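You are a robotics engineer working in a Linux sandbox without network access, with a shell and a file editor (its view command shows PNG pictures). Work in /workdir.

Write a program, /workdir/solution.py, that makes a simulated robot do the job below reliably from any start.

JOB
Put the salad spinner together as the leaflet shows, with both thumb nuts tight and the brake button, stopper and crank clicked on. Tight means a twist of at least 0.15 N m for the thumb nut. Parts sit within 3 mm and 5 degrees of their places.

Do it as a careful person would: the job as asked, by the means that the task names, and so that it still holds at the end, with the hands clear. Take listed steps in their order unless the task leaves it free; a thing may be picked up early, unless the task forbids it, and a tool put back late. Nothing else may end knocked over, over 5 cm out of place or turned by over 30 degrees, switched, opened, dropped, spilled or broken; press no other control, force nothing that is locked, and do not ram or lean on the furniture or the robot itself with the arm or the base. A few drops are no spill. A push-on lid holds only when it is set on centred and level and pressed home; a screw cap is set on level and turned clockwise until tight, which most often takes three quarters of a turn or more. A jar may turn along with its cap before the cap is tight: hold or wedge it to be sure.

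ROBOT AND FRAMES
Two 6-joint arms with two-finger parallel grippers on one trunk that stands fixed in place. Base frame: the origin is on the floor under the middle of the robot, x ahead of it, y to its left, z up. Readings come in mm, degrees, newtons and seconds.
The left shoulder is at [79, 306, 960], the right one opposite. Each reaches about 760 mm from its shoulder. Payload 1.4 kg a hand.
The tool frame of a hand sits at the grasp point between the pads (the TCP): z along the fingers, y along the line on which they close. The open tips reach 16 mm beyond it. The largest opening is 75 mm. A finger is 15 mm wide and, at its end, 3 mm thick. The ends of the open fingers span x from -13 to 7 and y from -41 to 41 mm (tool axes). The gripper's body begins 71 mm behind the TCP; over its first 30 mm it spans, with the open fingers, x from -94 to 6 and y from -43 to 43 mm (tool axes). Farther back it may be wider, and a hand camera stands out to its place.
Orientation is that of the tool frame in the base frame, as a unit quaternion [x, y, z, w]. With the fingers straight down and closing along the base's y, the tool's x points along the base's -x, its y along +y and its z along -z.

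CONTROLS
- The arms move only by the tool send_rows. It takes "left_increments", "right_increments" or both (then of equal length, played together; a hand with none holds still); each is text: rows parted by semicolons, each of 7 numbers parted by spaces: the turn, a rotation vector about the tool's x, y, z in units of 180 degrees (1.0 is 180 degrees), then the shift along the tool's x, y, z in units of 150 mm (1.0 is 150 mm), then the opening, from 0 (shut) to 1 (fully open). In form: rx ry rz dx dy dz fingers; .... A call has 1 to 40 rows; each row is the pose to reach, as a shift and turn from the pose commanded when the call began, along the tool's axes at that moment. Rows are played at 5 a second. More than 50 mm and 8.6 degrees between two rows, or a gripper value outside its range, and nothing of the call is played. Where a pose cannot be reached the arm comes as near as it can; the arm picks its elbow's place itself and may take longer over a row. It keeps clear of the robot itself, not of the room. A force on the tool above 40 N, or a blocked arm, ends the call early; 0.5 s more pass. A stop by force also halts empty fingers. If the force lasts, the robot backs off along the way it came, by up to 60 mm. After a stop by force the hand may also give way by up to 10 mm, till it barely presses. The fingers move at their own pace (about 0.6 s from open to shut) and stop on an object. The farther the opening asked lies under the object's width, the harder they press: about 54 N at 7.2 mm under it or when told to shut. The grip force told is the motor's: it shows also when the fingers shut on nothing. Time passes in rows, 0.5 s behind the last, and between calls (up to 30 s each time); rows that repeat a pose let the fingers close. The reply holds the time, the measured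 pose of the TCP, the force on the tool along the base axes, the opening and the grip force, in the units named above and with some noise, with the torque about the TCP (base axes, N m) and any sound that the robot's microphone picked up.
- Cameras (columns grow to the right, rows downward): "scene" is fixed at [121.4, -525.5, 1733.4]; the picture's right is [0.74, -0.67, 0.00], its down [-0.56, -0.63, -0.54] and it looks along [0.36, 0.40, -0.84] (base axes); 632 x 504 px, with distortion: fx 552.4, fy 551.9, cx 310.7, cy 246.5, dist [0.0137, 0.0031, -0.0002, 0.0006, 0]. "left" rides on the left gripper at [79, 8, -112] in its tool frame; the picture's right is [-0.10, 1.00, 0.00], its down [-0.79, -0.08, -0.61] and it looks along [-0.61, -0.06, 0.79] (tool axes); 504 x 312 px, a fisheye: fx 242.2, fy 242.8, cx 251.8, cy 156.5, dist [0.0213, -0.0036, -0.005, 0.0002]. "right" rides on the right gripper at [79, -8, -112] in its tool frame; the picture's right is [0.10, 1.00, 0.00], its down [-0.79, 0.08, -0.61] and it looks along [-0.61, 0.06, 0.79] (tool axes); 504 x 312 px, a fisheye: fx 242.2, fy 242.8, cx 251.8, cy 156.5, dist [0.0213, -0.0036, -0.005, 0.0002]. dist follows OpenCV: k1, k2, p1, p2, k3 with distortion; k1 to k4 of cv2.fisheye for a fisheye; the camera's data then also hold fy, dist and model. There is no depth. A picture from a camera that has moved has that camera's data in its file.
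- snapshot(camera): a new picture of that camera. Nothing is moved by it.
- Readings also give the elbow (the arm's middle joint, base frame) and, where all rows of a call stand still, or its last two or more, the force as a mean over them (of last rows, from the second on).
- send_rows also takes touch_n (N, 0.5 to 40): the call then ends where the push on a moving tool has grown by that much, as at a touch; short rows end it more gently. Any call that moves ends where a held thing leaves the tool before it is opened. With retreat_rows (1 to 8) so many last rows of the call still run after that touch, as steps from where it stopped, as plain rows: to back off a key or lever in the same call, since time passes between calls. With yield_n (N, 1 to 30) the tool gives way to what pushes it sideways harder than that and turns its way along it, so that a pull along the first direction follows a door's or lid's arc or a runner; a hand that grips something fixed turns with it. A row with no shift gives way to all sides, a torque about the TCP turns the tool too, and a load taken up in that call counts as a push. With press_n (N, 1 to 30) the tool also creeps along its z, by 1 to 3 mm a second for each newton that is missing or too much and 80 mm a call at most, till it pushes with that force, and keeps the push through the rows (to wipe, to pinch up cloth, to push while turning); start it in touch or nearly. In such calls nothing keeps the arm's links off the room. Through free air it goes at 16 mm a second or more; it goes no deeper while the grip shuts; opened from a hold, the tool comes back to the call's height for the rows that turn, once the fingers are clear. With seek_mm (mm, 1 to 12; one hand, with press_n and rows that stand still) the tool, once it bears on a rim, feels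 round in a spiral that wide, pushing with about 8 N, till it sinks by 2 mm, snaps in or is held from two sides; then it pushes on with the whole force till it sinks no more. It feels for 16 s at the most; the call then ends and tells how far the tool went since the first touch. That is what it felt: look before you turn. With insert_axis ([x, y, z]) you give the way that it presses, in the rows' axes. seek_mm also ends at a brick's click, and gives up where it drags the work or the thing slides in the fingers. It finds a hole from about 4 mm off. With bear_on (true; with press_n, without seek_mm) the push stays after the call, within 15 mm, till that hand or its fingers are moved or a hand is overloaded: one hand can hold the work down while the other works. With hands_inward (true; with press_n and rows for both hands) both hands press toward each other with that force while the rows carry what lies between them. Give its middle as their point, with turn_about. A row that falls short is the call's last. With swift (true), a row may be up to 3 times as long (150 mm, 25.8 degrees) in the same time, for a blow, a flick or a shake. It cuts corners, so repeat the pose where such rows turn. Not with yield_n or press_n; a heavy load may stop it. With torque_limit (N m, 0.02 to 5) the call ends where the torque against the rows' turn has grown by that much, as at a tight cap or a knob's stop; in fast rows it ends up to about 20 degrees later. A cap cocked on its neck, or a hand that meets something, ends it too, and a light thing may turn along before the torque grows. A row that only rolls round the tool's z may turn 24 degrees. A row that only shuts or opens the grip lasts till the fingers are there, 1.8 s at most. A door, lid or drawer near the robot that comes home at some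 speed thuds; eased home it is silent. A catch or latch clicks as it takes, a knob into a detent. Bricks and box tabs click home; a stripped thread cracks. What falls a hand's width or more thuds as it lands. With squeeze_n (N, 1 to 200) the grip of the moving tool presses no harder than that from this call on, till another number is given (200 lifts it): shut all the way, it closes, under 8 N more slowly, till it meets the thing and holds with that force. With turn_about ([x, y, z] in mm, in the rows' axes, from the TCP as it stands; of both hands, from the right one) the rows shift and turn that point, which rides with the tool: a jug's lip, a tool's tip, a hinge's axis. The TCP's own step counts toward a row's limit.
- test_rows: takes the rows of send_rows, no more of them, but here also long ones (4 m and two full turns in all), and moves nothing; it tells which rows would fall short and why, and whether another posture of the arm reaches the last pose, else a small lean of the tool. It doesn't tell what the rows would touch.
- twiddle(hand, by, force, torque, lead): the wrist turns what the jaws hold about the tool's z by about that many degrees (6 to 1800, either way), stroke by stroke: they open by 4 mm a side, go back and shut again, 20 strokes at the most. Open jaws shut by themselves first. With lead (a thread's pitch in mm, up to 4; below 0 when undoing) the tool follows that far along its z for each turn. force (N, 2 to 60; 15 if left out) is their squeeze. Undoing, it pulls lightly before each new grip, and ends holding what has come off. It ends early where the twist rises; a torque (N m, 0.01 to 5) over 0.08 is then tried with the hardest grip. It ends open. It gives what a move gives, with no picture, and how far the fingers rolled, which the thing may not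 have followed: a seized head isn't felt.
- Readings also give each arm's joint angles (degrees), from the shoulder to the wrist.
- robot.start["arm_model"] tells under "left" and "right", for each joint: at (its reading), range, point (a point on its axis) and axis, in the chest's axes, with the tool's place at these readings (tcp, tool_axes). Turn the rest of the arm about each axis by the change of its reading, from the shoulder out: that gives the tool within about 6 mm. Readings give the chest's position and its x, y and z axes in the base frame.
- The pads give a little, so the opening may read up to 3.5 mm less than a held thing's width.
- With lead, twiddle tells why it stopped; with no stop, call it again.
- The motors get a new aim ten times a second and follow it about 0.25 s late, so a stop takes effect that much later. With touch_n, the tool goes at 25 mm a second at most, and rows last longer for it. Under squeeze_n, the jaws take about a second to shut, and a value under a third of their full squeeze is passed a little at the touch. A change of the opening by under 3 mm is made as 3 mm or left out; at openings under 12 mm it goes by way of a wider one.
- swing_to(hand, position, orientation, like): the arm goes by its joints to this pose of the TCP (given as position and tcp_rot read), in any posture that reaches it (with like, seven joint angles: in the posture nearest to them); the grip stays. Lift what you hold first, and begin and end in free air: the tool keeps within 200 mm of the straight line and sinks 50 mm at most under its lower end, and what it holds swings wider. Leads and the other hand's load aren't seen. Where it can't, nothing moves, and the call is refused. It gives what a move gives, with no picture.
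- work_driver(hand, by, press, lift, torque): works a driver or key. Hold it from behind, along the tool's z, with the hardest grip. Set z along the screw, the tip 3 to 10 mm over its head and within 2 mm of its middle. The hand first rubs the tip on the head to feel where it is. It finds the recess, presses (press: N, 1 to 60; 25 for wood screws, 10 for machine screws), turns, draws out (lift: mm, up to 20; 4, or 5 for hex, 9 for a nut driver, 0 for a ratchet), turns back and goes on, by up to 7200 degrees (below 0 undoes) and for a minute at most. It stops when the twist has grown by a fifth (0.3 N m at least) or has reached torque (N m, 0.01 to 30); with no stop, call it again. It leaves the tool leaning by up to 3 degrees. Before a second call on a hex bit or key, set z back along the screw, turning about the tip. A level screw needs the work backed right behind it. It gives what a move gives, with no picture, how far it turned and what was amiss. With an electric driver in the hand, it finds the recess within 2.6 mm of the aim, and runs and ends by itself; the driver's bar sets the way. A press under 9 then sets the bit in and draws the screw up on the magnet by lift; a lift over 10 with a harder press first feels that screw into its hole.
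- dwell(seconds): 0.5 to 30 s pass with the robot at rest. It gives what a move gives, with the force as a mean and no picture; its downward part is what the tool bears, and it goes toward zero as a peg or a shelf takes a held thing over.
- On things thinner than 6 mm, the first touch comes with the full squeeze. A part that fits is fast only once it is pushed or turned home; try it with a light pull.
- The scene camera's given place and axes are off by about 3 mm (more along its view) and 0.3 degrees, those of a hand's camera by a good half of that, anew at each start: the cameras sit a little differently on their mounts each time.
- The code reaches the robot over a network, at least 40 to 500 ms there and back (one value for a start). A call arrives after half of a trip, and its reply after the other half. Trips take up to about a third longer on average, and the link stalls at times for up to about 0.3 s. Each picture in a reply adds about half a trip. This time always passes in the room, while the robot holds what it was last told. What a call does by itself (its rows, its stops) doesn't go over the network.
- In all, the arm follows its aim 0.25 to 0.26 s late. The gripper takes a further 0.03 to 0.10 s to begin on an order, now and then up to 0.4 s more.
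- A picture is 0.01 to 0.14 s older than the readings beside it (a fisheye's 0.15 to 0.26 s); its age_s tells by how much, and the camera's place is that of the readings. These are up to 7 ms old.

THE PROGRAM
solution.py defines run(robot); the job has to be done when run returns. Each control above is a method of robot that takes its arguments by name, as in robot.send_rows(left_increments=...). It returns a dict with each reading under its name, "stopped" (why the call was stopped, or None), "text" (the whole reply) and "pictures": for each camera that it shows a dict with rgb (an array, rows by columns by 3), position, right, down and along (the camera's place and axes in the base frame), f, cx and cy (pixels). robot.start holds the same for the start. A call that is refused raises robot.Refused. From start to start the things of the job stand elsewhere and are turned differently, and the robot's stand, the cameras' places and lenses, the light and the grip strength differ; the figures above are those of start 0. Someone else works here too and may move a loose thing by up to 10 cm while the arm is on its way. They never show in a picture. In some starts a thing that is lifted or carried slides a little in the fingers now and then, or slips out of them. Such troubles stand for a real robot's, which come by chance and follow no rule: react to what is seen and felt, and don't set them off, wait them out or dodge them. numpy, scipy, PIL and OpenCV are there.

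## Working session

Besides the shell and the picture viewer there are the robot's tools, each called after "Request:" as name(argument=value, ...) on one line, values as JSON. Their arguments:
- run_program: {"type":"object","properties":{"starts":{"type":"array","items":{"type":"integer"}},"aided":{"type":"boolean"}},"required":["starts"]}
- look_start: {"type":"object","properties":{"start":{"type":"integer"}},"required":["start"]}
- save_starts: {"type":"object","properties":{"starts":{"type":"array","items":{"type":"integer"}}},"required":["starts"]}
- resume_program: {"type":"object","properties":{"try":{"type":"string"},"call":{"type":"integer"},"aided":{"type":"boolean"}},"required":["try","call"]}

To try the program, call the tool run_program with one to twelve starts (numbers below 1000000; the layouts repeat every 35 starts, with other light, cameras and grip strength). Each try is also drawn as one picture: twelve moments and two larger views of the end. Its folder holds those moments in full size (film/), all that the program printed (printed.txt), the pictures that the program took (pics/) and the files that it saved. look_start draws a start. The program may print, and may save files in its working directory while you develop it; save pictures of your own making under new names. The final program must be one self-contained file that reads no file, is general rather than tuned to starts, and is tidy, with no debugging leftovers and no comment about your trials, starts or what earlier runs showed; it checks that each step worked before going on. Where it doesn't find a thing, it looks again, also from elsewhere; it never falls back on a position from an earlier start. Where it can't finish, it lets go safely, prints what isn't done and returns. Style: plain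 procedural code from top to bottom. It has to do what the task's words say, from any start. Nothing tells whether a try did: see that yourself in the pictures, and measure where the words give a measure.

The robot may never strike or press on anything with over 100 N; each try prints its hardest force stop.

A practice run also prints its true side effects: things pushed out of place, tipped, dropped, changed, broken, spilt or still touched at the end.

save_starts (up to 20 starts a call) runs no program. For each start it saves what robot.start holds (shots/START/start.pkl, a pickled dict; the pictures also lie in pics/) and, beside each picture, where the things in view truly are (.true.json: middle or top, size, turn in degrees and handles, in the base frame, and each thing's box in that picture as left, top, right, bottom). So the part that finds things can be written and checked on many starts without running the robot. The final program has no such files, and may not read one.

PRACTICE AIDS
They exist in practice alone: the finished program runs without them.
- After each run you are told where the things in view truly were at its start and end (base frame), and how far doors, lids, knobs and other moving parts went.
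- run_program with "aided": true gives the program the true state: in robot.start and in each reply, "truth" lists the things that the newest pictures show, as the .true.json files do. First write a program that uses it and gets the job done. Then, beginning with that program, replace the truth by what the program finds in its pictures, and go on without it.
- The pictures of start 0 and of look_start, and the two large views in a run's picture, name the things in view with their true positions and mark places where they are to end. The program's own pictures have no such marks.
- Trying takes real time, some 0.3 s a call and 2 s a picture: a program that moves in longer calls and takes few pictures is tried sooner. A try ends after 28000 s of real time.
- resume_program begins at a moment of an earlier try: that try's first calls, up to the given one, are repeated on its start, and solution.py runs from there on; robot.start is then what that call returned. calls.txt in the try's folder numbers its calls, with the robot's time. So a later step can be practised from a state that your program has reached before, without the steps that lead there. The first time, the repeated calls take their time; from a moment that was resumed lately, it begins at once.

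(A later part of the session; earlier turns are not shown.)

```bash
cd /workdir/dev; cat v.py g.py
```

```text
# ---------------------------------------------------------------- looking

def camera_mount(side):
    u, _, vt = np.linalg.svd([[side * 0.0975, -0.7868, -0.6094], [0.9952, side * 0.077, side * 0.06], [0, -0.6123, 0.7906]])
    return pose([79.0, -7.9 * side, -112.3], u @ vt)


MOUNT = {"left": camera_mount(-1), "right": camera_mount(1)}


def true_mount(hand, errors=None):
    return nudged(np.eye(4), (ARMS[hand]["errors"] if errors is None else errors)[6:12]) @ MOUNT[hand]


def pose_view(view):
    """Sets the view's camera and the gripper in front of it by what is known of the arm's errors."""
    hand = view["side"]
    view["tool"] = true_tool(hand, view["joints"])
    view["camera"] = view["tool"] @ true_mount(hand)
    tool = inverse(true_mount(hand))
    view["hand"] = [(FINGERS[s], tool @ pose([0, s * view["gap"] / 2, 0])) for s in (-1, 1)] + [(PALM, tool)]
    return view


def look(robot, hand):
    picture = robot.snapshot(camera=hand)["pictures"][hand]
    joints = solve_joints(hand, camera_pose(picture) @ inverse(MOUNT[hand]))
    return pose_view({"picture": picture, "image": balanced(picture["rgb"]), "side": hand, "gap": finger_gap(hand),
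                      "joints": read_joints(hand) if np.isnan(joints).any() else joints})


def pixel_lines(view):
    """For each pixel: its sight line in the base's axes, and whether the gripper leaves it free."""
    if "free" not in view:
        height, width = view["image"].shape[:2]
        view["lines"] = sight_lines(view["picture"], np.stack(np.meshgrid(np.arange(width), np.arange(height)), -1))
        coarse = view["lines"][1::3, 1::3]
        hidden = (first_hits(view["hand"], coarse.reshape(-1, 3))[2] >= 0).reshape(coarse.shape[:2])
        hidden = cv2.resize(ndimage.binary_dilation(hidden).astype(np.uint8), (width, height), interpolation=cv2.INTER_NEAREST)
        view["free"] = (hidden == 0) & (view["lines"][..., 2] > 0.5)
    return view["lines"] @ view["camera"][:3, :3].T, view["free"]


def colour_map(view, colour):
    if colour not in view:
        values = grey_specks(view["image"]) if colour == "wire" else likeness(colour, cv2.GaussianBlur(view["image"], (0, 0), 0.8))
        view[colour] = (values * pixel_lines(view)[1]).astype(np.float32)
    return view[colour]


def map_at(view, values, points):
    """A map of the picture, read at points of the room; zero outside the picture."""
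    pixels = project(view["picture"], apply(inverse(view["camera"]), points))
    return ndimage.map_coordinates(values, [pixels[..., 1], pixels[..., 0]], order=1)


def patches(view, colour, height):
    """Patches of a colour: where each would lie at that height, and its area as the camera faces it."""
    lines, _ = pixel_lines(view)
    mask = (colour_map(view, colour) > 0.5) & (lines[..., 2] < -0.3)
    labels, count = ndimage.label(mask)
    reach = (height - view["camera"][2, 3]) / lines[mask][:, 2]
    points, areas = view["camera"][:3, 3] + reach[:, None] * lines[mask], (reach / view["picture"]["f"]) ** 2
    total = np.bincount(labels[mask], areas, count + 1)[1:]
    middles = np.column_stack([np.bincount(labels[mask], areas * points[:, k], count + 1)[1:] for k in range(3)])
    return list(zip(middles / np.maximum(total, 1e-9)[:, None], total))


def hiding(view, name):
    """The other things that may hide the named one, with their poses in the camera's axes."""
    eye, held = inverse(view["camera"]), ARMS[view["side"]]["held"]
    inside = name in THINGS and "bowl" in THINGS and apart(THINGS[name], THINGS["bowl"]) < 80
    others = [(FORK if other == "bowl" and inside else PARTS[other]["bulk"], eye @ T) for other, T in THINGS.items()
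              if other != name]
    return others + ([(PARTS[held["name"]]["bulk"], eye @ view["tool"] @ held["place"])] if held else [])


def sighting(view, name, guess, spread, reaches=(10, 6, 3, 2, 2)):
    """Fits one thing near a guess: its pose, the covariance of that, and how well the picture bears it out."""
    eye = inverse(view["camera"])
    x, covariance, quality, key = fit(view, PARTS[name]["solids"], lambda x: eye @ nudged(guess, x), spread, reaches, hiding(view, name))
    if len(key) >= 12 and key.mean() < 0.35:
        quality = 0.0
    return {"pose": nudged(guess, x), "covariance": covariance, "quality": quality, "key": key, "view": view, "name": name}


def leeway(view, name, shift):
    """How far a fit may take a thing from its guess."""
    if not ARMS[view["side"]]["calibrated"]:
        return [25, 25, 20, 5, 5, 12 if PARTS[name]["marker"] else 0.01]
    return [shift, shift] + ([4.0, 1.0, 1.0] if name in LARGE else [0.01] * 3) + [8 if PARTS[name]["marker"] else 0.01]


def turned_guesses(view, name, point):
    """The likeliest poses of a thing whose patch of colour lies at point."""
    model = PARTS[name]
    if not model["marker"]:
        return [pose(point - model["seed"])]
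    colour, spots = model["marker"]
    slack = np.linspace(-16, 16, 9) * (name in LARGE) * (0.5 if name == "bowl" and ARMS[view["side"]]["calibrated"] else 1)
    shifts = np.array([(x, y, 0) for x in slack for y in slack])
    turns = np.arange(0, 360, 4)
    points = np.array([(spots - model["seed"]) @ rot("z", turn).T for turn in turns])[:, None] + shifts[None, :, None] + point
    scores = map_at(view, colour_map(view, colour), points).mean(2)
    beside = round(600 / np.linalg.norm(spots - model["seed"], axis=1).mean())
    scores -= 0.4 * (np.roll(scores, beside, 0) + np.roll(scores, -beside, 0))
    scores *= 1 - np.linalg.norm(shifts, axis=1) / 80
    best = scores.max(1)
    peaks = np.flatnonzero((best == ndimage.maximum_filter1d(best, 11, mode="wrap")) & (best > max(0.3, 0.6 * best.max())))
    return [pose(point + shifts[scores[k].argmax()], rot("z", turns[k])) @ pose(-model["seed"])
            for k in sorted(peaks, key=lambda k: -best[k])[:3]]


def stands_free(name, point):
    """Whether a thing could stand at point: on the table or a tray, and not where another thing is."""
    others = [other for other in THINGS if other != name and not (name in ASSEMBLY and other in ASSEMBLY)]
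    return (170 < point[0] < 800 and (not GROUND or name in LARGE or ground_at("known", point))
            and all(math.dist(point[:2], apply(THINGS[other], PARTS[other]["seed"])[:2]) > PARTS[other]["radius"] for other in others))


def search_picture(view, name):
    """All sightings of a thing that a picture offers, the best first."""
    model, eye, found = PARTS[name], view["camera"][:3, 3], []
    levels = [THINGS[name][2, 3]] * 2 if name in ASSEMBLY[1:] else model["levels"]
    for point, area in patches(view, model["colour"], levels[0] + model["seed"][2]):
        if GROUND and not ground_at("tray", point):
            point = point + (point - eye) * (levels[1] - levels[0]) / (point - eye)[2]
        if 0.35 < area / model["area"] < 2.0 and math.dist(point, eye) < (560 if name in LARGE else 420) and stands_free(name, point):
            for guess in turned_guesses(view, name, point):
                seen = sighting(view, name, guess, leeway(view, name, 12), (20, 14, 9, 5, 3, 2, 2) if name in LARGE else (6, 4, 3, 2, 2))
                if seen["quality"] > 0.6 and (name != "bowl" or seen["key"].sum() >= max(12, 0.5 * len(seen["key"]))):
                    found.append(seen)
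    return sorted(found, key=lambda seen: -seen["quality"])


def marker_shows(seen):
    if not PARTS[seen["name"]]["marker"] or seen["name"] in ASSEMBLY:
        return True
    colour, spots = PARTS[seen["name"]]["marker"]
    return map_at(seen["view"], colour_map(seen["view"], colour), apply(seen["pose"], spots)).mean() > 0.3


def sight(view, name, shift=6.0):
    """A sighting of a thing: where it was, else anywhere in the picture. None where it doesn't show."""
    found = []
    if name in THINGS:
        reaches = (10, 6, 3, 2, 2) if ARMS[view["side"]]["calibrated"] else (20, 14, 9, 5, 3, 2, 2)
        found.append(sighting(view, name, THINGS[name], leeway(view, name, shift), reaches))
        if found[0]["quality"] > (0.65 if name in LARGE else 0.5) and marker_shows(found[0]):
            return found[0]
    found += search_picture(view, name)
    return max((seen for seen in found if seen["quality"] > 0.6), key=lambda seen: seen["quality"], default=None)


# ---------------------------------------------------------------- finding the arms' errors

def placed(seen, errors=None):
    """Where a sighting puts its thing, given the arm's errors."""
    hand = seen["view"]["side"]
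    return true_tool(hand, seen["view"]["joints"], errors) @ true_mount(hand, errors) @ seen["in camera"]


def spells_of_rest(sightings, jump):
    """Groups the sightings of each thing; a new group begins where the thing seems to have been moved."""
    groups = []
    for name in sorted({seen["name"] for seen in sightings}):
        last = None
        for seen in [seen for seen in sightings if seen["name"] == name]:
            point = placed(seen)[:2, 3]
            if last is None or np.linalg.norm(point - last) > jump:
                groups.append([])
            groups[-1].append(seen)
            last = point
    return groups


def calibrate(sightings):
    """Finds the errors of both arms from sightings of large things that stand level at known heights."""
    for jump, scale in ((math.inf, 8.0), (40.0, 5.0), (14.0, 3.0), (10.0, 3.0)):
        groups = spells_of_rest(sightings, jump)
        errors = np.r_[ARMS["left"]["errors"], ARMS["right"]["errors"], np.zeros(3 * len(groups))]
        firmness = np.r_[ERROR_SPREAD, ERROR_SPREAD, np.full(3 * len(groups), 100.0)] ** -2
        information, gradient = np.diag(firmness), firmness * errors
        for k, group in enumerate(groups):
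            name, poses = group[0]["name"], [placed(seen) for seen in group]
            THINGS[name] = upright(pose(np.median([T[:3, 3] for T in poses], 0), np.median([T[:3, :3] for T in poses], 0)),
                                   PARTS[name]["levels"][0])
            for seen, T in zip(group, poses):
                hand, kept = seen["view"]["side"], 6 if PARTS[name]["marker"] else 5
                noise = seen["covariance"] + np.diag([0.7, 0.7, 0.7, 0.15, 0.15, 0.15]) ** 2
                whiten = np.linalg.inv(np.linalg.cholesky(noise[:kept, :kept]))
                slopes, first = np.zeros((6, len(errors))), 0 if hand == "left" else 16
                slopes[:, first:first + 16] = np.column_stack(
                    [difference(placed(seen, ARMS[hand]["errors"] + 0.01 * unit), T) / 0.01 for unit in np.eye(16)])
                slopes[[0, 1, 5], 32 + 3 * k + np.arange(3)] = -1
                error, slopes = whiten @ difference(T, THINGS[name])[:kept], whiten @ slopes[:kept]
                seen["misfit"] = np.linalg.norm(error)
                trust = 1 / (1 + (seen["misfit"] / scale) ** 2)
                information, gradient = information + trust * slopes.T @ slopes, gradient + trust * slopes.T @ error
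        errors = errors - np.linalg.solve(information, gradient)
        ARMS["left"]["errors"], ARMS["right"]["errors"] = errors[:16], errors[16:32]


# ---------------------------------------------------------------- choosing poses

def surface_points(corners, spacing):
    """Points along all lines between the corners of a convex piece that lie on its surface."""
    corners = np.array(corners, float)
    pairs = {tuple(sorted((face[k], face[k - 1]))) for face in ConvexHull(corners).simplices for k in range(3)}
    return np.vstack([np.linspace(corners[a], corners[b], int(np.linalg.norm(corners[a] - corners[b]) / spacing) + 2) for a, b in pairs])


FINGER_POINTS = np.vstack([
    surface_points([(7, 0, 16), (7, 3, 16), (-4, 0, 16), (-4, 3, 16), (9, 0, -4), (9, 7, -4), (-24, 0, -4), (-24, 5, -4)], 5),
    surface_points([(9, 0, -4), (9, 7, -4), (-24, 0, -4), (10, 24, -53), (10, 24, -70), (-94, 0, -70), (-94, 12, -70)], 12)])
BODY_POINTS = np.vstack([surface_points([(x, y, z) for x in (-94, 10) for y in (-46, 46) for z in (-71, -130)], 15),
                         surface_points([(x, y, z) for x in (10, 105) for y in (-30, 30) for z in (-92, -135)], 15)])


def clearance(T, width, ignored=()):
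    """How far the hand at T, opened so wide, stays from all known things; its upper parts count as 8 mm nearer."""
    finger = FINGER_POINTS + (0, width / 2, 0)
    points = np.vstack([finger, finger * (1, -1, 1), BODY_POINTS])
    margins = np.clip(-points[:, 2] / 6, 0, 8)
    points = apply(T, points)
    least = min(30.0, (points[:, 2] - margins)[margins > 0].min() - TRAY)
    for name, place in THINGS.items():
        if name not in ignored:
            local = apply(inverse(place), points)
            for piece in PARTS[name]["bulk"]:
                near = np.all((local > piece["corners"].min(0) - 38) & (local < piece["corners"].max(0) + 38), 1)
                if near.any():
                    least = min(least, ((local[near] @ piece["normals"].T - piece["offsets"]).max(1) - margins[near]).min())
    return least


def strain(hand, T):
    """For a pose or an array of poses: a cost that grows as the arm nears its limits, and is infinite beyond them."""
    q = readings_at(hand, T)
    room = np.minimum(q - JOINT_LOW, JOINT_HIGH - q)
    cost = (np.maximum(0, -35 - q[..., 2]) / 10) ** 2 + np.sum((np.maximum(0, 20 - room) / 8) ** 2, -1)
    return np.nan_to_num(cost + (q[..., 4] / 40) ** 2 + (q[..., 5] / 90) ** 2, nan=math.inf)


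def in_plain_view(eye, point, ignored):
    line = (point - eye) / np.linalg.norm(point - eye)
    scene = [(PARTS[name]["bulk"], shifted(T, -eye)) for name, T in THINGS.items() if name not in ignored]
    return first_hits(scene, line[None])[0][0] > np.linalg.norm(point - eye) - 25


def viewpoint(hand, point, turn=0.0, tilt=10.0, distance=220.0, ignored=()):
    """A pose of the hand that shows point above the fingers: turned so far from the arm's own way, if it can be."""
    ahead, poses, costs = bearing(point - ARM_BASE[hand]), [], []
    for more_turn in (0, -15, 15, -30, 30, -50, 50, -75, 75):
        for lean in range(-10, 45, 10):
            axes = hand_axes(ahead + turn + more_turn, lean)
            for rise in (15, 21, 27):
                for farther in (0, 30, 60, 100, 150):
                    poses.append(pose(point - axes @ (rot("y", -rise) @ UP * (distance + farther) + MOUNT[hand][:3, 3]), axes))
                    costs.append((more_turn / 15) ** 2 + ((lean - tilt) / 12) ** 2 + ((rise - 19) / 6) ** 2 + (farther / 35) ** 2)
    for k in np.argsort(costs + strain(hand, np.array(poses)) / 2):
        T = poses[k]
        if T[0, 3] > 190 and T[2, 3] > TABLE + 55 and joints_for(hand, T) is not None:
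            if clearance(T, 75) > 18 and in_plain_view((T @ MOUNT[hand])[:3, 3], point, ignored):
                return T
    raise Trouble("the %s hand finds no place to look from" % hand)


def other_hand(hand):
    return "left" if hand == "right" else "right"


def park(robot, hand):
    if np.linalg.norm((aim(hand) - rest_pose(hand))[:3, 3]) > 40:
        travel(robot, hand, rest_pose(hand))


def go(robot, hand, T):
    """Travels to T by the lowest way that is clear, with the other hand out of the way."""
    park(robot, other_hand(hand))
    height = CRUISE
    if ARMS[hand]["held"] is None:
        width, least = 75 * ARMS[hand]["opening"], min(aim(hand)[2, 3], T[2, 3])
        needed = min(15.0, clearance(aim(hand), width) - 1, clearance(T, width) - 1)
        height = next((level for level in np.arange(least, CRUISE, 35.0)
                       if all(clearance(true_tool(hand, q), width) > needed for q in way_over(hand, T, level))), CRUISE)
    travel(robot, hand, T, height)
```

```bash
cd /workdir/dev; cat h.py j1.py
```

```text
# ---------------------------------------------------------------- handling

def grip(point, width, turns=None, slack=22.0, lean=0.0, cost=0.0):
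    """The fingertips go down to point, either side of a part so wide; turns lists the headings that suit it."""
    return {"point": np.array(point, float), "width": width, "turns": turns, "slack": slack, "lean": lean, "cost": cost}


GRIPS = {
    "bowl": [grip(rot("z", way) @ (83.5, 0, 74), 3, [way + 90 * side], 26, 10 * side) for way in range(-60, 241, 20) for side in (-1, 1)],
    "basket": [grip((0, 0, 55), 21)],
    "lid": [grip(WELL + (3,), 21.6)],
    "pinion": [grip((0, 0, 2.5), 21, range(30, 360, 60))],
    "idler gear": [grip((0, 0, 2.5), 19)],
    "drive gear": [grip((0, 0, 16), 8.4)],
    "cover": [grip((x, 0, 5), 55.6, (0, 180)) for x in (20, 35, 50)]
    + [grip((-12, 44 * side, 1.5), 19.8, [-90 * side], cost=8.0) for side in (-1, 1)],
    "first nut": [grip((0, 0, 18), 24.3)],
    "second nut": [grip((0, 0, 18), 24.3)],
    "spring": [grip((0, 0, 15), 12)],
    "button": [grip((0, 0, 9), 28, slack=16)],
    "stopper": [grip((0, 0, 10), 21.4, slack=18)],
    "crank": [grip((0, 0, 3), 52.4, slack=13)],
}


def headroom(name):
    """How far a part is taken straight up or down."""
    return 90.0 if name == "basket" else 50.0


def grip_pose(point, axes):
    tips = np.array([[7.0, 0.0, 16.0], [-4.0, 0.0, 16.0]]) @ axes[2]
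    return pose(point - np.r_[10 * axes[:2, 2], tips.min()], axes)


def reach_cost(hand, name, T):
    return strain(hand, T) + strain(hand, shifted(T, UP * headroom(name))) / 2


def crowding(hand, T, width, ignored):
    return math.inf if joints_for(hand, T) is None else max(0.0, 7 - clearance(T, width, ignored)) ** 2 / 2


def grip_options(hand, name):
    """The ways for a hand to take a part where it stands: their costs, their grips and the TCP's poses on the part."""
    T, options = THINGS[name], []
    for choice in GRIPS[name]:
        point = apply(T, choice["point"])
        free = bearing(point - ARM_BASE[hand]) + np.arange(-90, 91, 15)
        for heading in free if choice["turns"] is None else bearing(T[:3, 0]) + np.array(choice["turns"]):
            for tilt in (-8, 0, 8, 16, 24, 32, 40):
                tool = grip_pose(point, hand_axes(heading, tilt, choice["lean"]))
                cost = choice["cost"] + (tilt / 16) ** 2 + reach_cost(hand, name, tool)
                if cost < 40:
                    options.append((cost + crowding(hand, tool, choice["width"] + choice["slack"] - 6, [name]), choice, inverse(T) @ tool))
    return [option for option in options if option[0] < 60]


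def carry_costs(hand, name, options, goals):
    """The cost of each of an array of goals with each way to grip."""
    holds = np.array([option[2] for option in options]).reshape(-1, 4, 4)
    return [option[0] for option in options] + reach_cost(hand, name, goals[..., None, :, :] @ holds)


def plan_carry(name, goals, extra=0.0):
    """The best hand, grip and goal for a part; extra is a further cost of each goal."""
    best = {"cost": math.inf}
    for hand in ARMS:
        options = grip_options(hand, name)
        bounds = carry_costs(hand, name, options, goals) + np.reshape(extra, (-1, 1))
        for k, option in zip(*np.unravel_index(np.argsort(bounds, None)[:300], bounds.shape)):
            if bounds[k, option] >= best["cost"]:
                break
            _, choice, hold = options[option]
            cost = bounds[k, option] + crowding(hand, goals[k] @ hold, choice["width"] + 8, [name, "bowl", "basket", "lid"])
            if cost < best["cost"] and (name != "bowl" or bowl_way(hand, THINGS[name], goals[k], hold)):
                best = {"cost": cost, "hand": hand, "grip": choice, "hold": hold, "goal": goals[k]}
    if best["cost"] == math.inf:
        raise Trouble("neither hand can take the %s to its place" % name)
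    print('plan',name,best['hand'],'cost %.1f'%best['cost'],'grip',best['grip']['point'],'q',joints_for(best['hand'],THINGS[name]@best['hold']).round(),joints_for(best['hand'],best['goal']@best['hold']).round(),'tilt %.0f'%np.degrees(np.arccos(-best['hold'][2,2])))  #D
    return best


def bowl_way(hand, start, goal, hold):
    """Joint angles that take the lifted bowl straight to goal, turning it about its middle; None if there are none."""
    step = difference(goal, start)
    for turn in (step[5], step[5] - math.copysign(360, step[5])):
        way = [joints_for(hand, shifted(nudged(start, share * np.r_[step[:5], turn]), UP * headroom("bowl")) @ hold)
               for share in np.linspace(0, 1, 16)]
        if all(q is not None for q in way) and np.abs(np.diff(way, axis=0)).max() < 40:
            return way
    return None


def in_hand(hand):
    """The pose of the held part in the tool's axes; for an empty hand, that of the TCP."""
    return ARMS[hand]["held"]["place"] if ARMS[hand]["held"] else np.eye(4)


def held_pose(hand):
    return true_tool(hand, read_joints(hand)) @ in_hand(hand)


def in_grip(hand):
    return abs(finger_gap(hand) - ARMS[hand]["held"]["width"]) < 5


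def see_held(view):
    """Measures how the part sits in the hand."""
    held = ARMS[view["side"]]["held"]
    name, guess, eye = held["name"], view["tool"] @ held["place"], view["camera"]
    if not in_grip(view["side"]):
        raise Trouble("the %s isn't in the grip" % name)
    line = guess[:3, 3] - eye[:3, 3]
    across = np.cross(line, UP) / np.linalg.norm(np.cross(line, UP))
    ways = np.column_stack([across, np.cross(across, line) / np.linalg.norm(line), line / np.linalg.norm(line)])
    spread = [2, 2, 2 if name in LARGE else 0.01, 1.5, 1.5, 4 if PARTS[name]["marker"] else 0.01]
    x, _, quality, _ = fit(view, PARTS[name]["solids"], lambda x: inverse(eye) @ nudged(guess, np.r_[ways @ x[:3], x[3:]]),
                           spread, (6, 4, 3, 2, 2), [])
    if quality > 0.4:
        held["place"] = inverse(view["tool"]) @ nudged(guess, np.r_[ways @ x[:3], x[3:]])
    print('  held',name,'q%.2f'%quality,x.round(1),'gap',finger_gap(view['side']),error(name,view['tool']@held['place']))  #D


def pushing(hand, q, force):
    """The aim that makes the arm, resting at q, push down with that force."""
    return q - np.degrees(jacobian(hand, q)[2]) / 1000 * force / STIFFNESS


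def relax(robot, hand):
    play(robot, hand, [read_joints(hand) - ARMS[hand]["sag"]] * 3)


def release(robot, hand):
    arm = ARMS[hand]
    relax(robot, hand)
    name = arm["held"]["name"]
    THINGS[name], arm["held"] = upright(held_pose(hand)), None
    set_fingers(robot, hand, max(finger_gap(hand), 10) + 12)
    lift(robot, hand, 45)


def press(robot, hand, goal, force, sink=0.0, count=6):
    """Takes the held part so much farther down toward goal and pushes there, shaking off the joints' friction.

    Returns how far above goal the part ends.
    """
    arm = ARMS[hand]
    T = shifted(goal, UP * (held_pose(hand)[2, 3] - goal[2, 3] - sink)) @ inverse(in_hand(hand))
    last = pushing(hand, straight(hand, T, T)[0] - arm["sag"], force)
    shares = np.minimum(1.0, np.arange(1, 2 * count + 1) / count)
    shakes = np.repeat(np.linspace(1.3, 0.9, count) * (-1) ** np.arange(count), 2)
    play(robot, hand, [arm["command"] + share * (last - arm["command"]) + shake * SHAKE
                       for share, shake in zip(shares, shakes)] + [last] * 2)
    print('    press',force,'%.1f'%sink,difference(held_pose(hand),goal).round(1),'F',arm['reply'][hand+'_force'],arm['heard'])  #D
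    return held_pose(hand)[2, 3] - goal[2, 3]


def line_up(robot, hand, goal, height=7.0):
    """Brings the held part to where a turn of the shoulder alone lowers it on to goal; returns the rise for one degree."""
    arm, place = ARMS[hand], in_hand(hand)
    T = goal @ inverse(place)
    q = straight(hand, T, T)[0]
    q[1] += height / jacobian(hand, q)[2, 1]
    move(robot, hand, true_tool(hand, q), 12.0)
    if arm["held"] or np.linalg.norm(jacobian(hand, q)[:3] @ (read_joints(hand) - q)) > 4:
        arrive(robot, hand, q, 3.0)
    for attempt in range(4):
        now = read_joints(hand)
        here = true_tool(hand, now) @ place
        levers = np.column_stack([difference(true_tool(hand, now + 0.01 * unit) @ place, here) / 0.01 for unit in np.eye(6)])
        miss = difference(goal, here)
        step = np.linalg.solve(levers[np.ix_([0, 1, 2, 5], [1, 3, 4, 5])], miss[[0, 1, 2, 5]])
        off = miss[:2] - levers[:2, 1] * miss[2] / levers[2, 1]
        print('    off',off.round(2),miss[2:].round(1))  #D
        if np.linalg.norm(off) < (0.7 if arm["held"] else 1.2) + 0.15 * attempt or attempt == 3:
            return levers[2, 1]
        play(robot, hand, settling(np.r_[arm["command"][:3], now[3:] + step[1:]], WRIST, 1.4, 8))


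def lower(robot, hand, goal, beyond=0.0):
    """Lines up over goal and lets the shoulder sink, till the part is at goal or so far beyond it, or bears on something."""
    arm, lever = ARMS[hand], line_up(robot, hand, goal)
    for _ in range(5):
        rest, shoulder = held_pose(hand)[2, 3] - goal[2, 3] + beyond, read_joints(hand)[1]
        if rest < 1.0 or arm["command"][1] - shoulder > FRICTION[1] + 0.8:
            break
        q = arm["command"].copy()
        q[1] = max(q[1], shoulder + 0.6 * FRICTION[1]) - rest / lever
        play(robot, hand, list(np.linspace(arm["command"], q, 5)[1:]) + [q])
    print('  lowered',_,difference(held_pose(hand),goal).round(1),ARMS[hand]['reply'][hand+'_force'])  #D


def push_down(robot, hand, goal, forces):
    """Works the held part down toward goal, with the next of the forces whenever it sticks. Returns its height over goal."""
    height = held_pose(hand)[2, 3] - goal[2, 3]
    for force in forces:
        last = math.inf
        while last - height > 1.5 and height > -6:
            last, height = height, press(robot, hand, goal, force, np.clip(height, 0, 4) if force < 3 else 0.0)
    return height


def pick(robot, name, plan):
    hand, choice, planned = plan["hand"], plan["grip"], THINGS[name]
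    arm = ARMS[hand]
    arm["opening"] = min(1.0, (choice["width"] + choice["slack"]) / 75)
    for height in (50, 25):
        go(robot, hand, shifted(THINGS[name] @ plan["hold"], UP * height))
        seen = sight(look(robot, hand), name)
        if seen:
            print('  pick look',name,'q%.2f'%seen['quality'],difference(seen['pose'],THINGS[name]).round(1),error(name,seen['pose']))  #D
            note_place(name, seen["pose"])
        if seen is None or apart(THINGS[name], planned) > 15:
            raise Trouble("the %s isn't where it was" % name)
    lower(robot, hand, THINGS[name] @ plan["hold"])
    set_fingers(robot, hand, 0, 6)
    origin = THINGS.pop(name)
    arm["held"] = {"name": name, "place": inverse(held_pose(hand)) @ origin, "width": choice["width"], "origin": origin}
    if not in_grip(hand):
        raise Trouble("the grip on the %s is wrong" % name)
    lift(robot, hand, headroom(name), 8.0)
    see_held(look(robot, hand))


def set_down(robot, hand, goal):
    """Stands the held part on the table or a tray."""
    name, T = ARMS[hand]["held"]["name"], goal @ inverse(in_hand(hand))
    go(robot, hand, shifted(T, UP * headroom(name)))
    move(robot, hand, shifted(T, UP * 8), 8.0)
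    push_down(robot, hand, goal, (0, 2))
    release(robot, hand)
    THINGS[name] = upright(THINGS[name], goal[2, 3])


def free_spot(hand):
    """Where to stand the held part for a while: on bare table within easy reach, else where it came from."""
    held = ARMS[hand]["held"]
    model = PARTS[held["name"]]
    others = [(apply(T, PARTS[name]["seed"])[:2], PARTS[name]["radius"]) for name, T in THINGS.items()]
    goals = np.array([pose(np.r_[point[:2], model["levels"][1]], rot("z", turn)) for point in GRID[::4, ::4].reshape(-1, 3)
                      if held["name"] not in LARGE and ground_at("room", point) > model["radius"] + 15 and point[0] > GROUND["front"]
                      and all(math.dist(point[:2], middle) > radius + 70 for middle, radius in others)
                      for turn in range(0, 360, 30)]).reshape(-1, 4, 4)
    tools = goals @ inverse(held["place"])
    costs = reach_cost(hand, held["name"], tools) + (np.linalg.norm(goals[:, :2, 3] - ARM_BASE[hand][:2], axis=1) / 200) ** 2
    return next((goals[k] for k in np.argsort(costs)[:200]
                 if costs[k] < 40 and crowding(hand, tools[k], held["width"] + 22, ()) == 0), held["origin"])


# ---------------------------------------------------------------- the survey

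SIDE = {"left": ("cover", "basket", "drive gear", "idler gear", "pinion"),
        "right": ("lid", "crank", "button", "stopper", "first nut", "second nut", "spring")}


def outlooks(hand):
    """Poses high over the table that between them show all of it on this hand's side."""
    poses = []
    for inward, radius, height, tilt in ((0, 310, 260, 5), (38, 380, 250, 10), (33, 520, 230, 30), (0, 450, 230, 20),
                                         (0, 230, 220, -10), (50, 290, 210, -10), (-28, 350, 230, 10)):
        heading = -inward * np.sign(ARM_BASE[hand][1])
        point = np.r_[ARM_BASE[hand][:2], TABLE + height] + radius * rot("z", heading)[:, 0]
        poses.append(raised(hand, pose(point, hand_axes(heading, tilt)), 0))
    return poses


def note_large_things(view, sightings):
    """Adds what a picture shows of the large things to the sightings, and calibrates the arms by them."""
    for name in ["bowl"] + [name for name in SIDE[view["side"]] if name in LARGE]:
        seen = sight(view, name)
        if seen and np.sqrt(np.diag(seen["covariance"])[:5]).max() < 3 and (name != "basket" or seen["quality"] > 0.8):
            seen["in camera"] = inverse(view["camera"]) @ seen["pose"]
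            sightings.append(seen)
        elif seen and name not in THINGS:
            THINGS[name] = upright(seen["pose"], PARTS[name]["levels"][0])
    if sightings:
        calibrate(sightings)


def survey_side(robot, hand, sightings):
    """Finds the large things on one side and learns the arm's errors by looking at them from several ways."""
    views, main = [], SIDE[hand][0]
    for T in outlooks(hand):
        if len(views) < 3 or main not in THINGS or "bowl" not in THINGS:
            travel(robot, hand, T)
            views.append(look(robot, hand))
            note_large_things(views[-1], sightings)
    if main not in THINGS or "bowl" not in THINGS:
        raise Trouble("the %s or the bowl wasn't found" % main)
    side = np.sign(ARM_BASE[hand][1])
    for name, turn, tilt, distance in (("bowl", 0, 10, 300), ("bowl", 50, 0, 280), ("bowl", -40, 25, 260), (main, -55, 0, 250),
                                       (main, 0, 30, 200), (main, 55, 10, 220), (main, 0, -10, 260)):
        point = apply(THINGS[name], PARTS[name]["seed"]) + UP * (30 if name == "bowl" else 0)
        T = viewpoint(hand, point, turn * side, tilt, distance, [name])
        travel(robot, hand, raised(hand, T, TABLE + 140), TABLE + 140)
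        views.append(look(robot, hand))
        note_large_things(views[-1], sightings)
    ARMS[hand]["calibrated"] = True
    park(robot, hand)
    return views


def map_ground(views):
    """Tells bare table from the trays, and both from all else, by their tints."""
    tints = []
    for view in views:
        eye = view["camera"][:3, 3]
        distance = np.linalg.norm(GRID - eye, axis=2)
        shown = (map_at(view, pixel_lines(view)[1].astype(float), GRID) > 0.9) & (distance < 520)
        scene = [(PARTS[name]["bulk"], shifted(T, -eye)) for name, T in THINGS.items()]
        shown[shown] = first_hits(scene, ((GRID - eye) / distance[..., None])[shown])[2] < 0
        red, green, blue = cv2.split(np.log(cv2.GaussianBlur(view["image"], (0, 0), 1) + 8))
        tints.append(np.ma.masked_array([map_at(view, tint, GRID) for tint in (red + blue - 2 * green, red - blue)], [~shown] * 2))
    tints = np.ma.median(np.ma.array(tints), axis=0)
    from_bowl = np.linalg.norm((GRID - THINGS["bowl"][:3, 3])[..., :2], axis=2)
    purple, warm = (tints - np.ma.median(tints[:, from_bowl < 130], axis=1)[:, None, None]).filled(9.0)
    table = ndimage.median_filter((np.abs(purple) < 0.06) & (np.abs(warm) < 0.2) | (from_bowl < 90), 5)
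    tray = ndimage.binary_opening((np.abs(purple - 0.14) < 0.08) & (np.abs(warm - 0.05) < 0.2), np.ones((3, 3)))
    gap, nearest = ndimage.distance_transform_edt(~(ndimage.binary_opening(table, np.ones((3, 3))) | tray), 5.0, return_indices=True)
    GROUND.update(tray=tray[tuple(nearest)], known=ndimage.binary_fill_holes(gap < 18), room=ndimage.distance_transform_edt(table, 5.0))


def likely_places(views, name):
    """The poses at which the views show a thing, those with the most to bear them out first."""
    found = [seen for view in views for seen in search_picture(view, name)]
    support = [seen["quality"] + sum(other["quality"] - 0.5 for other in found if apart(other["pose"], seen["pose"]) < 12) for seen in found]
    places = []
    for k in np.argsort(support)[::-1]:
        if all(apart(found[k]["pose"], T) > 12 for T in places):
            places.append(found[k]["pose"])
            if name=='spring': print('  candidate %.2f'%support[k],found[k]['pose'][:3,3].round(),error(name,found[k]['pose']))  #D
    return places


def close_look(robot, name, turn=0.0, tilt=10.0, distance=220.0, hand=None):
    """Looks at a thing from nearby and notes where it is. Returns how far that is from where it was, or None if it doesn't show."""
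    point = apply(THINGS[name], (0, -20, 60) if name == "bowl" else PARTS[name]["seed"])
    hand = hand or ("left" if point[1] > 0 else "right")
    go(robot, hand, viewpoint(hand, point, turn, tilt, distance, [name, "basket"] if name == "bowl" else [name]))
    seen = sight(look(robot, hand), name)
    print('  look',name,hand,seen and ('q%.2f'%seen['quality'],difference(seen['pose'],THINGS[name]).round(1),error(name,seen['pose'])))  #D
    if seen is None:
        return None
    shift = apart(seen["pose"], THINGS[name])
    note_place(name, seen["pose"])
    return shift


def confirm(robot, name, T):
    """Whether looks from two sides agree that the thing stands at T."""
    THINGS[name] = upright(T)
    for turn, tilt, most in ((-25, 15, 15), (25, 15, 5)):
        shift = close_look(robot, name, turn, tilt, 260 if name in LARGE else 190)
        if shift is None or shift > most:
            del THINGS[name]
            return False
    return True


def seek(robot, name):
    """Looks all over the table for a thing."""
    last = THINGS.pop(name, None)
    for hand in sorted(ARMS, key=lambda hand: name not in SIDE[hand]):
        for T in outlooks(hand):
            go(robot, hand, T)
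            if any(confirm(robot, name, place) for place in likely_places([look(robot, hand)], name)[:3]):
                if last is not None and not PARTS[name]["marker"]:
                    THINGS[name] = pose(THINGS[name][:3, 3], last[:3, :3])
                return
    raise Trouble("the %s wasn't found" % name)


def locate(robot, name, hand=None):
    """Makes sure where a thing is now."""
    if name not in THINGS:
        return seek(robot, name)
    for turn, tilt, distance in ((0, 10, 220), (40, 10, 280), (-40, 20, 260), (0, 5, 320), (20, 25, 220)):
        shift = close_look(robot, name, turn, tilt, distance + 20 * (name == "bowl"), hand)
        if shift is not None and shift < 10:
            return None
    if name in ASSEMBLY and len(ASSEMBLY) > 1:
        raise Trouble("the %s doesn't show" % name)
    return seek(robot, name)


def survey(robot):
    """Calibrates both arms, maps the table and finds the parts."""
    for hand in ("left", "right"):
        ARMS[hand] = dict(new_arm(), reply=robot.start)
    for hand in ARMS:
        swing(robot, hand, joints_for(hand, rest_pose(hand)))
    sightings = []
    views = survey_side(robot, "right", sightings) + survey_side(robot, "left", sightings)
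    map_ground([pose_view(view) for view in views])
    for hand, names in SIDE.items():
        for name in names:
            if name not in THINGS:
                places = likely_places([view for view in views if view["side"] == hand or name == "spring"], name)
                if name == "spring":
                    any(confirm(robot, name, place) for place in places[:5])
                elif places:
                    THINGS[name] = upright(places[0])
    for name in SIDE["left"] + SIDE["right"]:
        if name not in THINGS:
            seek(robot, name)
    GROUND["front"] = min(THINGS["bowl"][0, 3], sorted(T[0, 3] for T in THINGS.values())[1])
    # The parts with hexagons lie square to the cover on their tray.
    for name in ("basket", "pinion", "drive gear"):
        THINGS[name] = pose(THINGS[name][:3, 3], THINGS["cover"][:3, :3])
```

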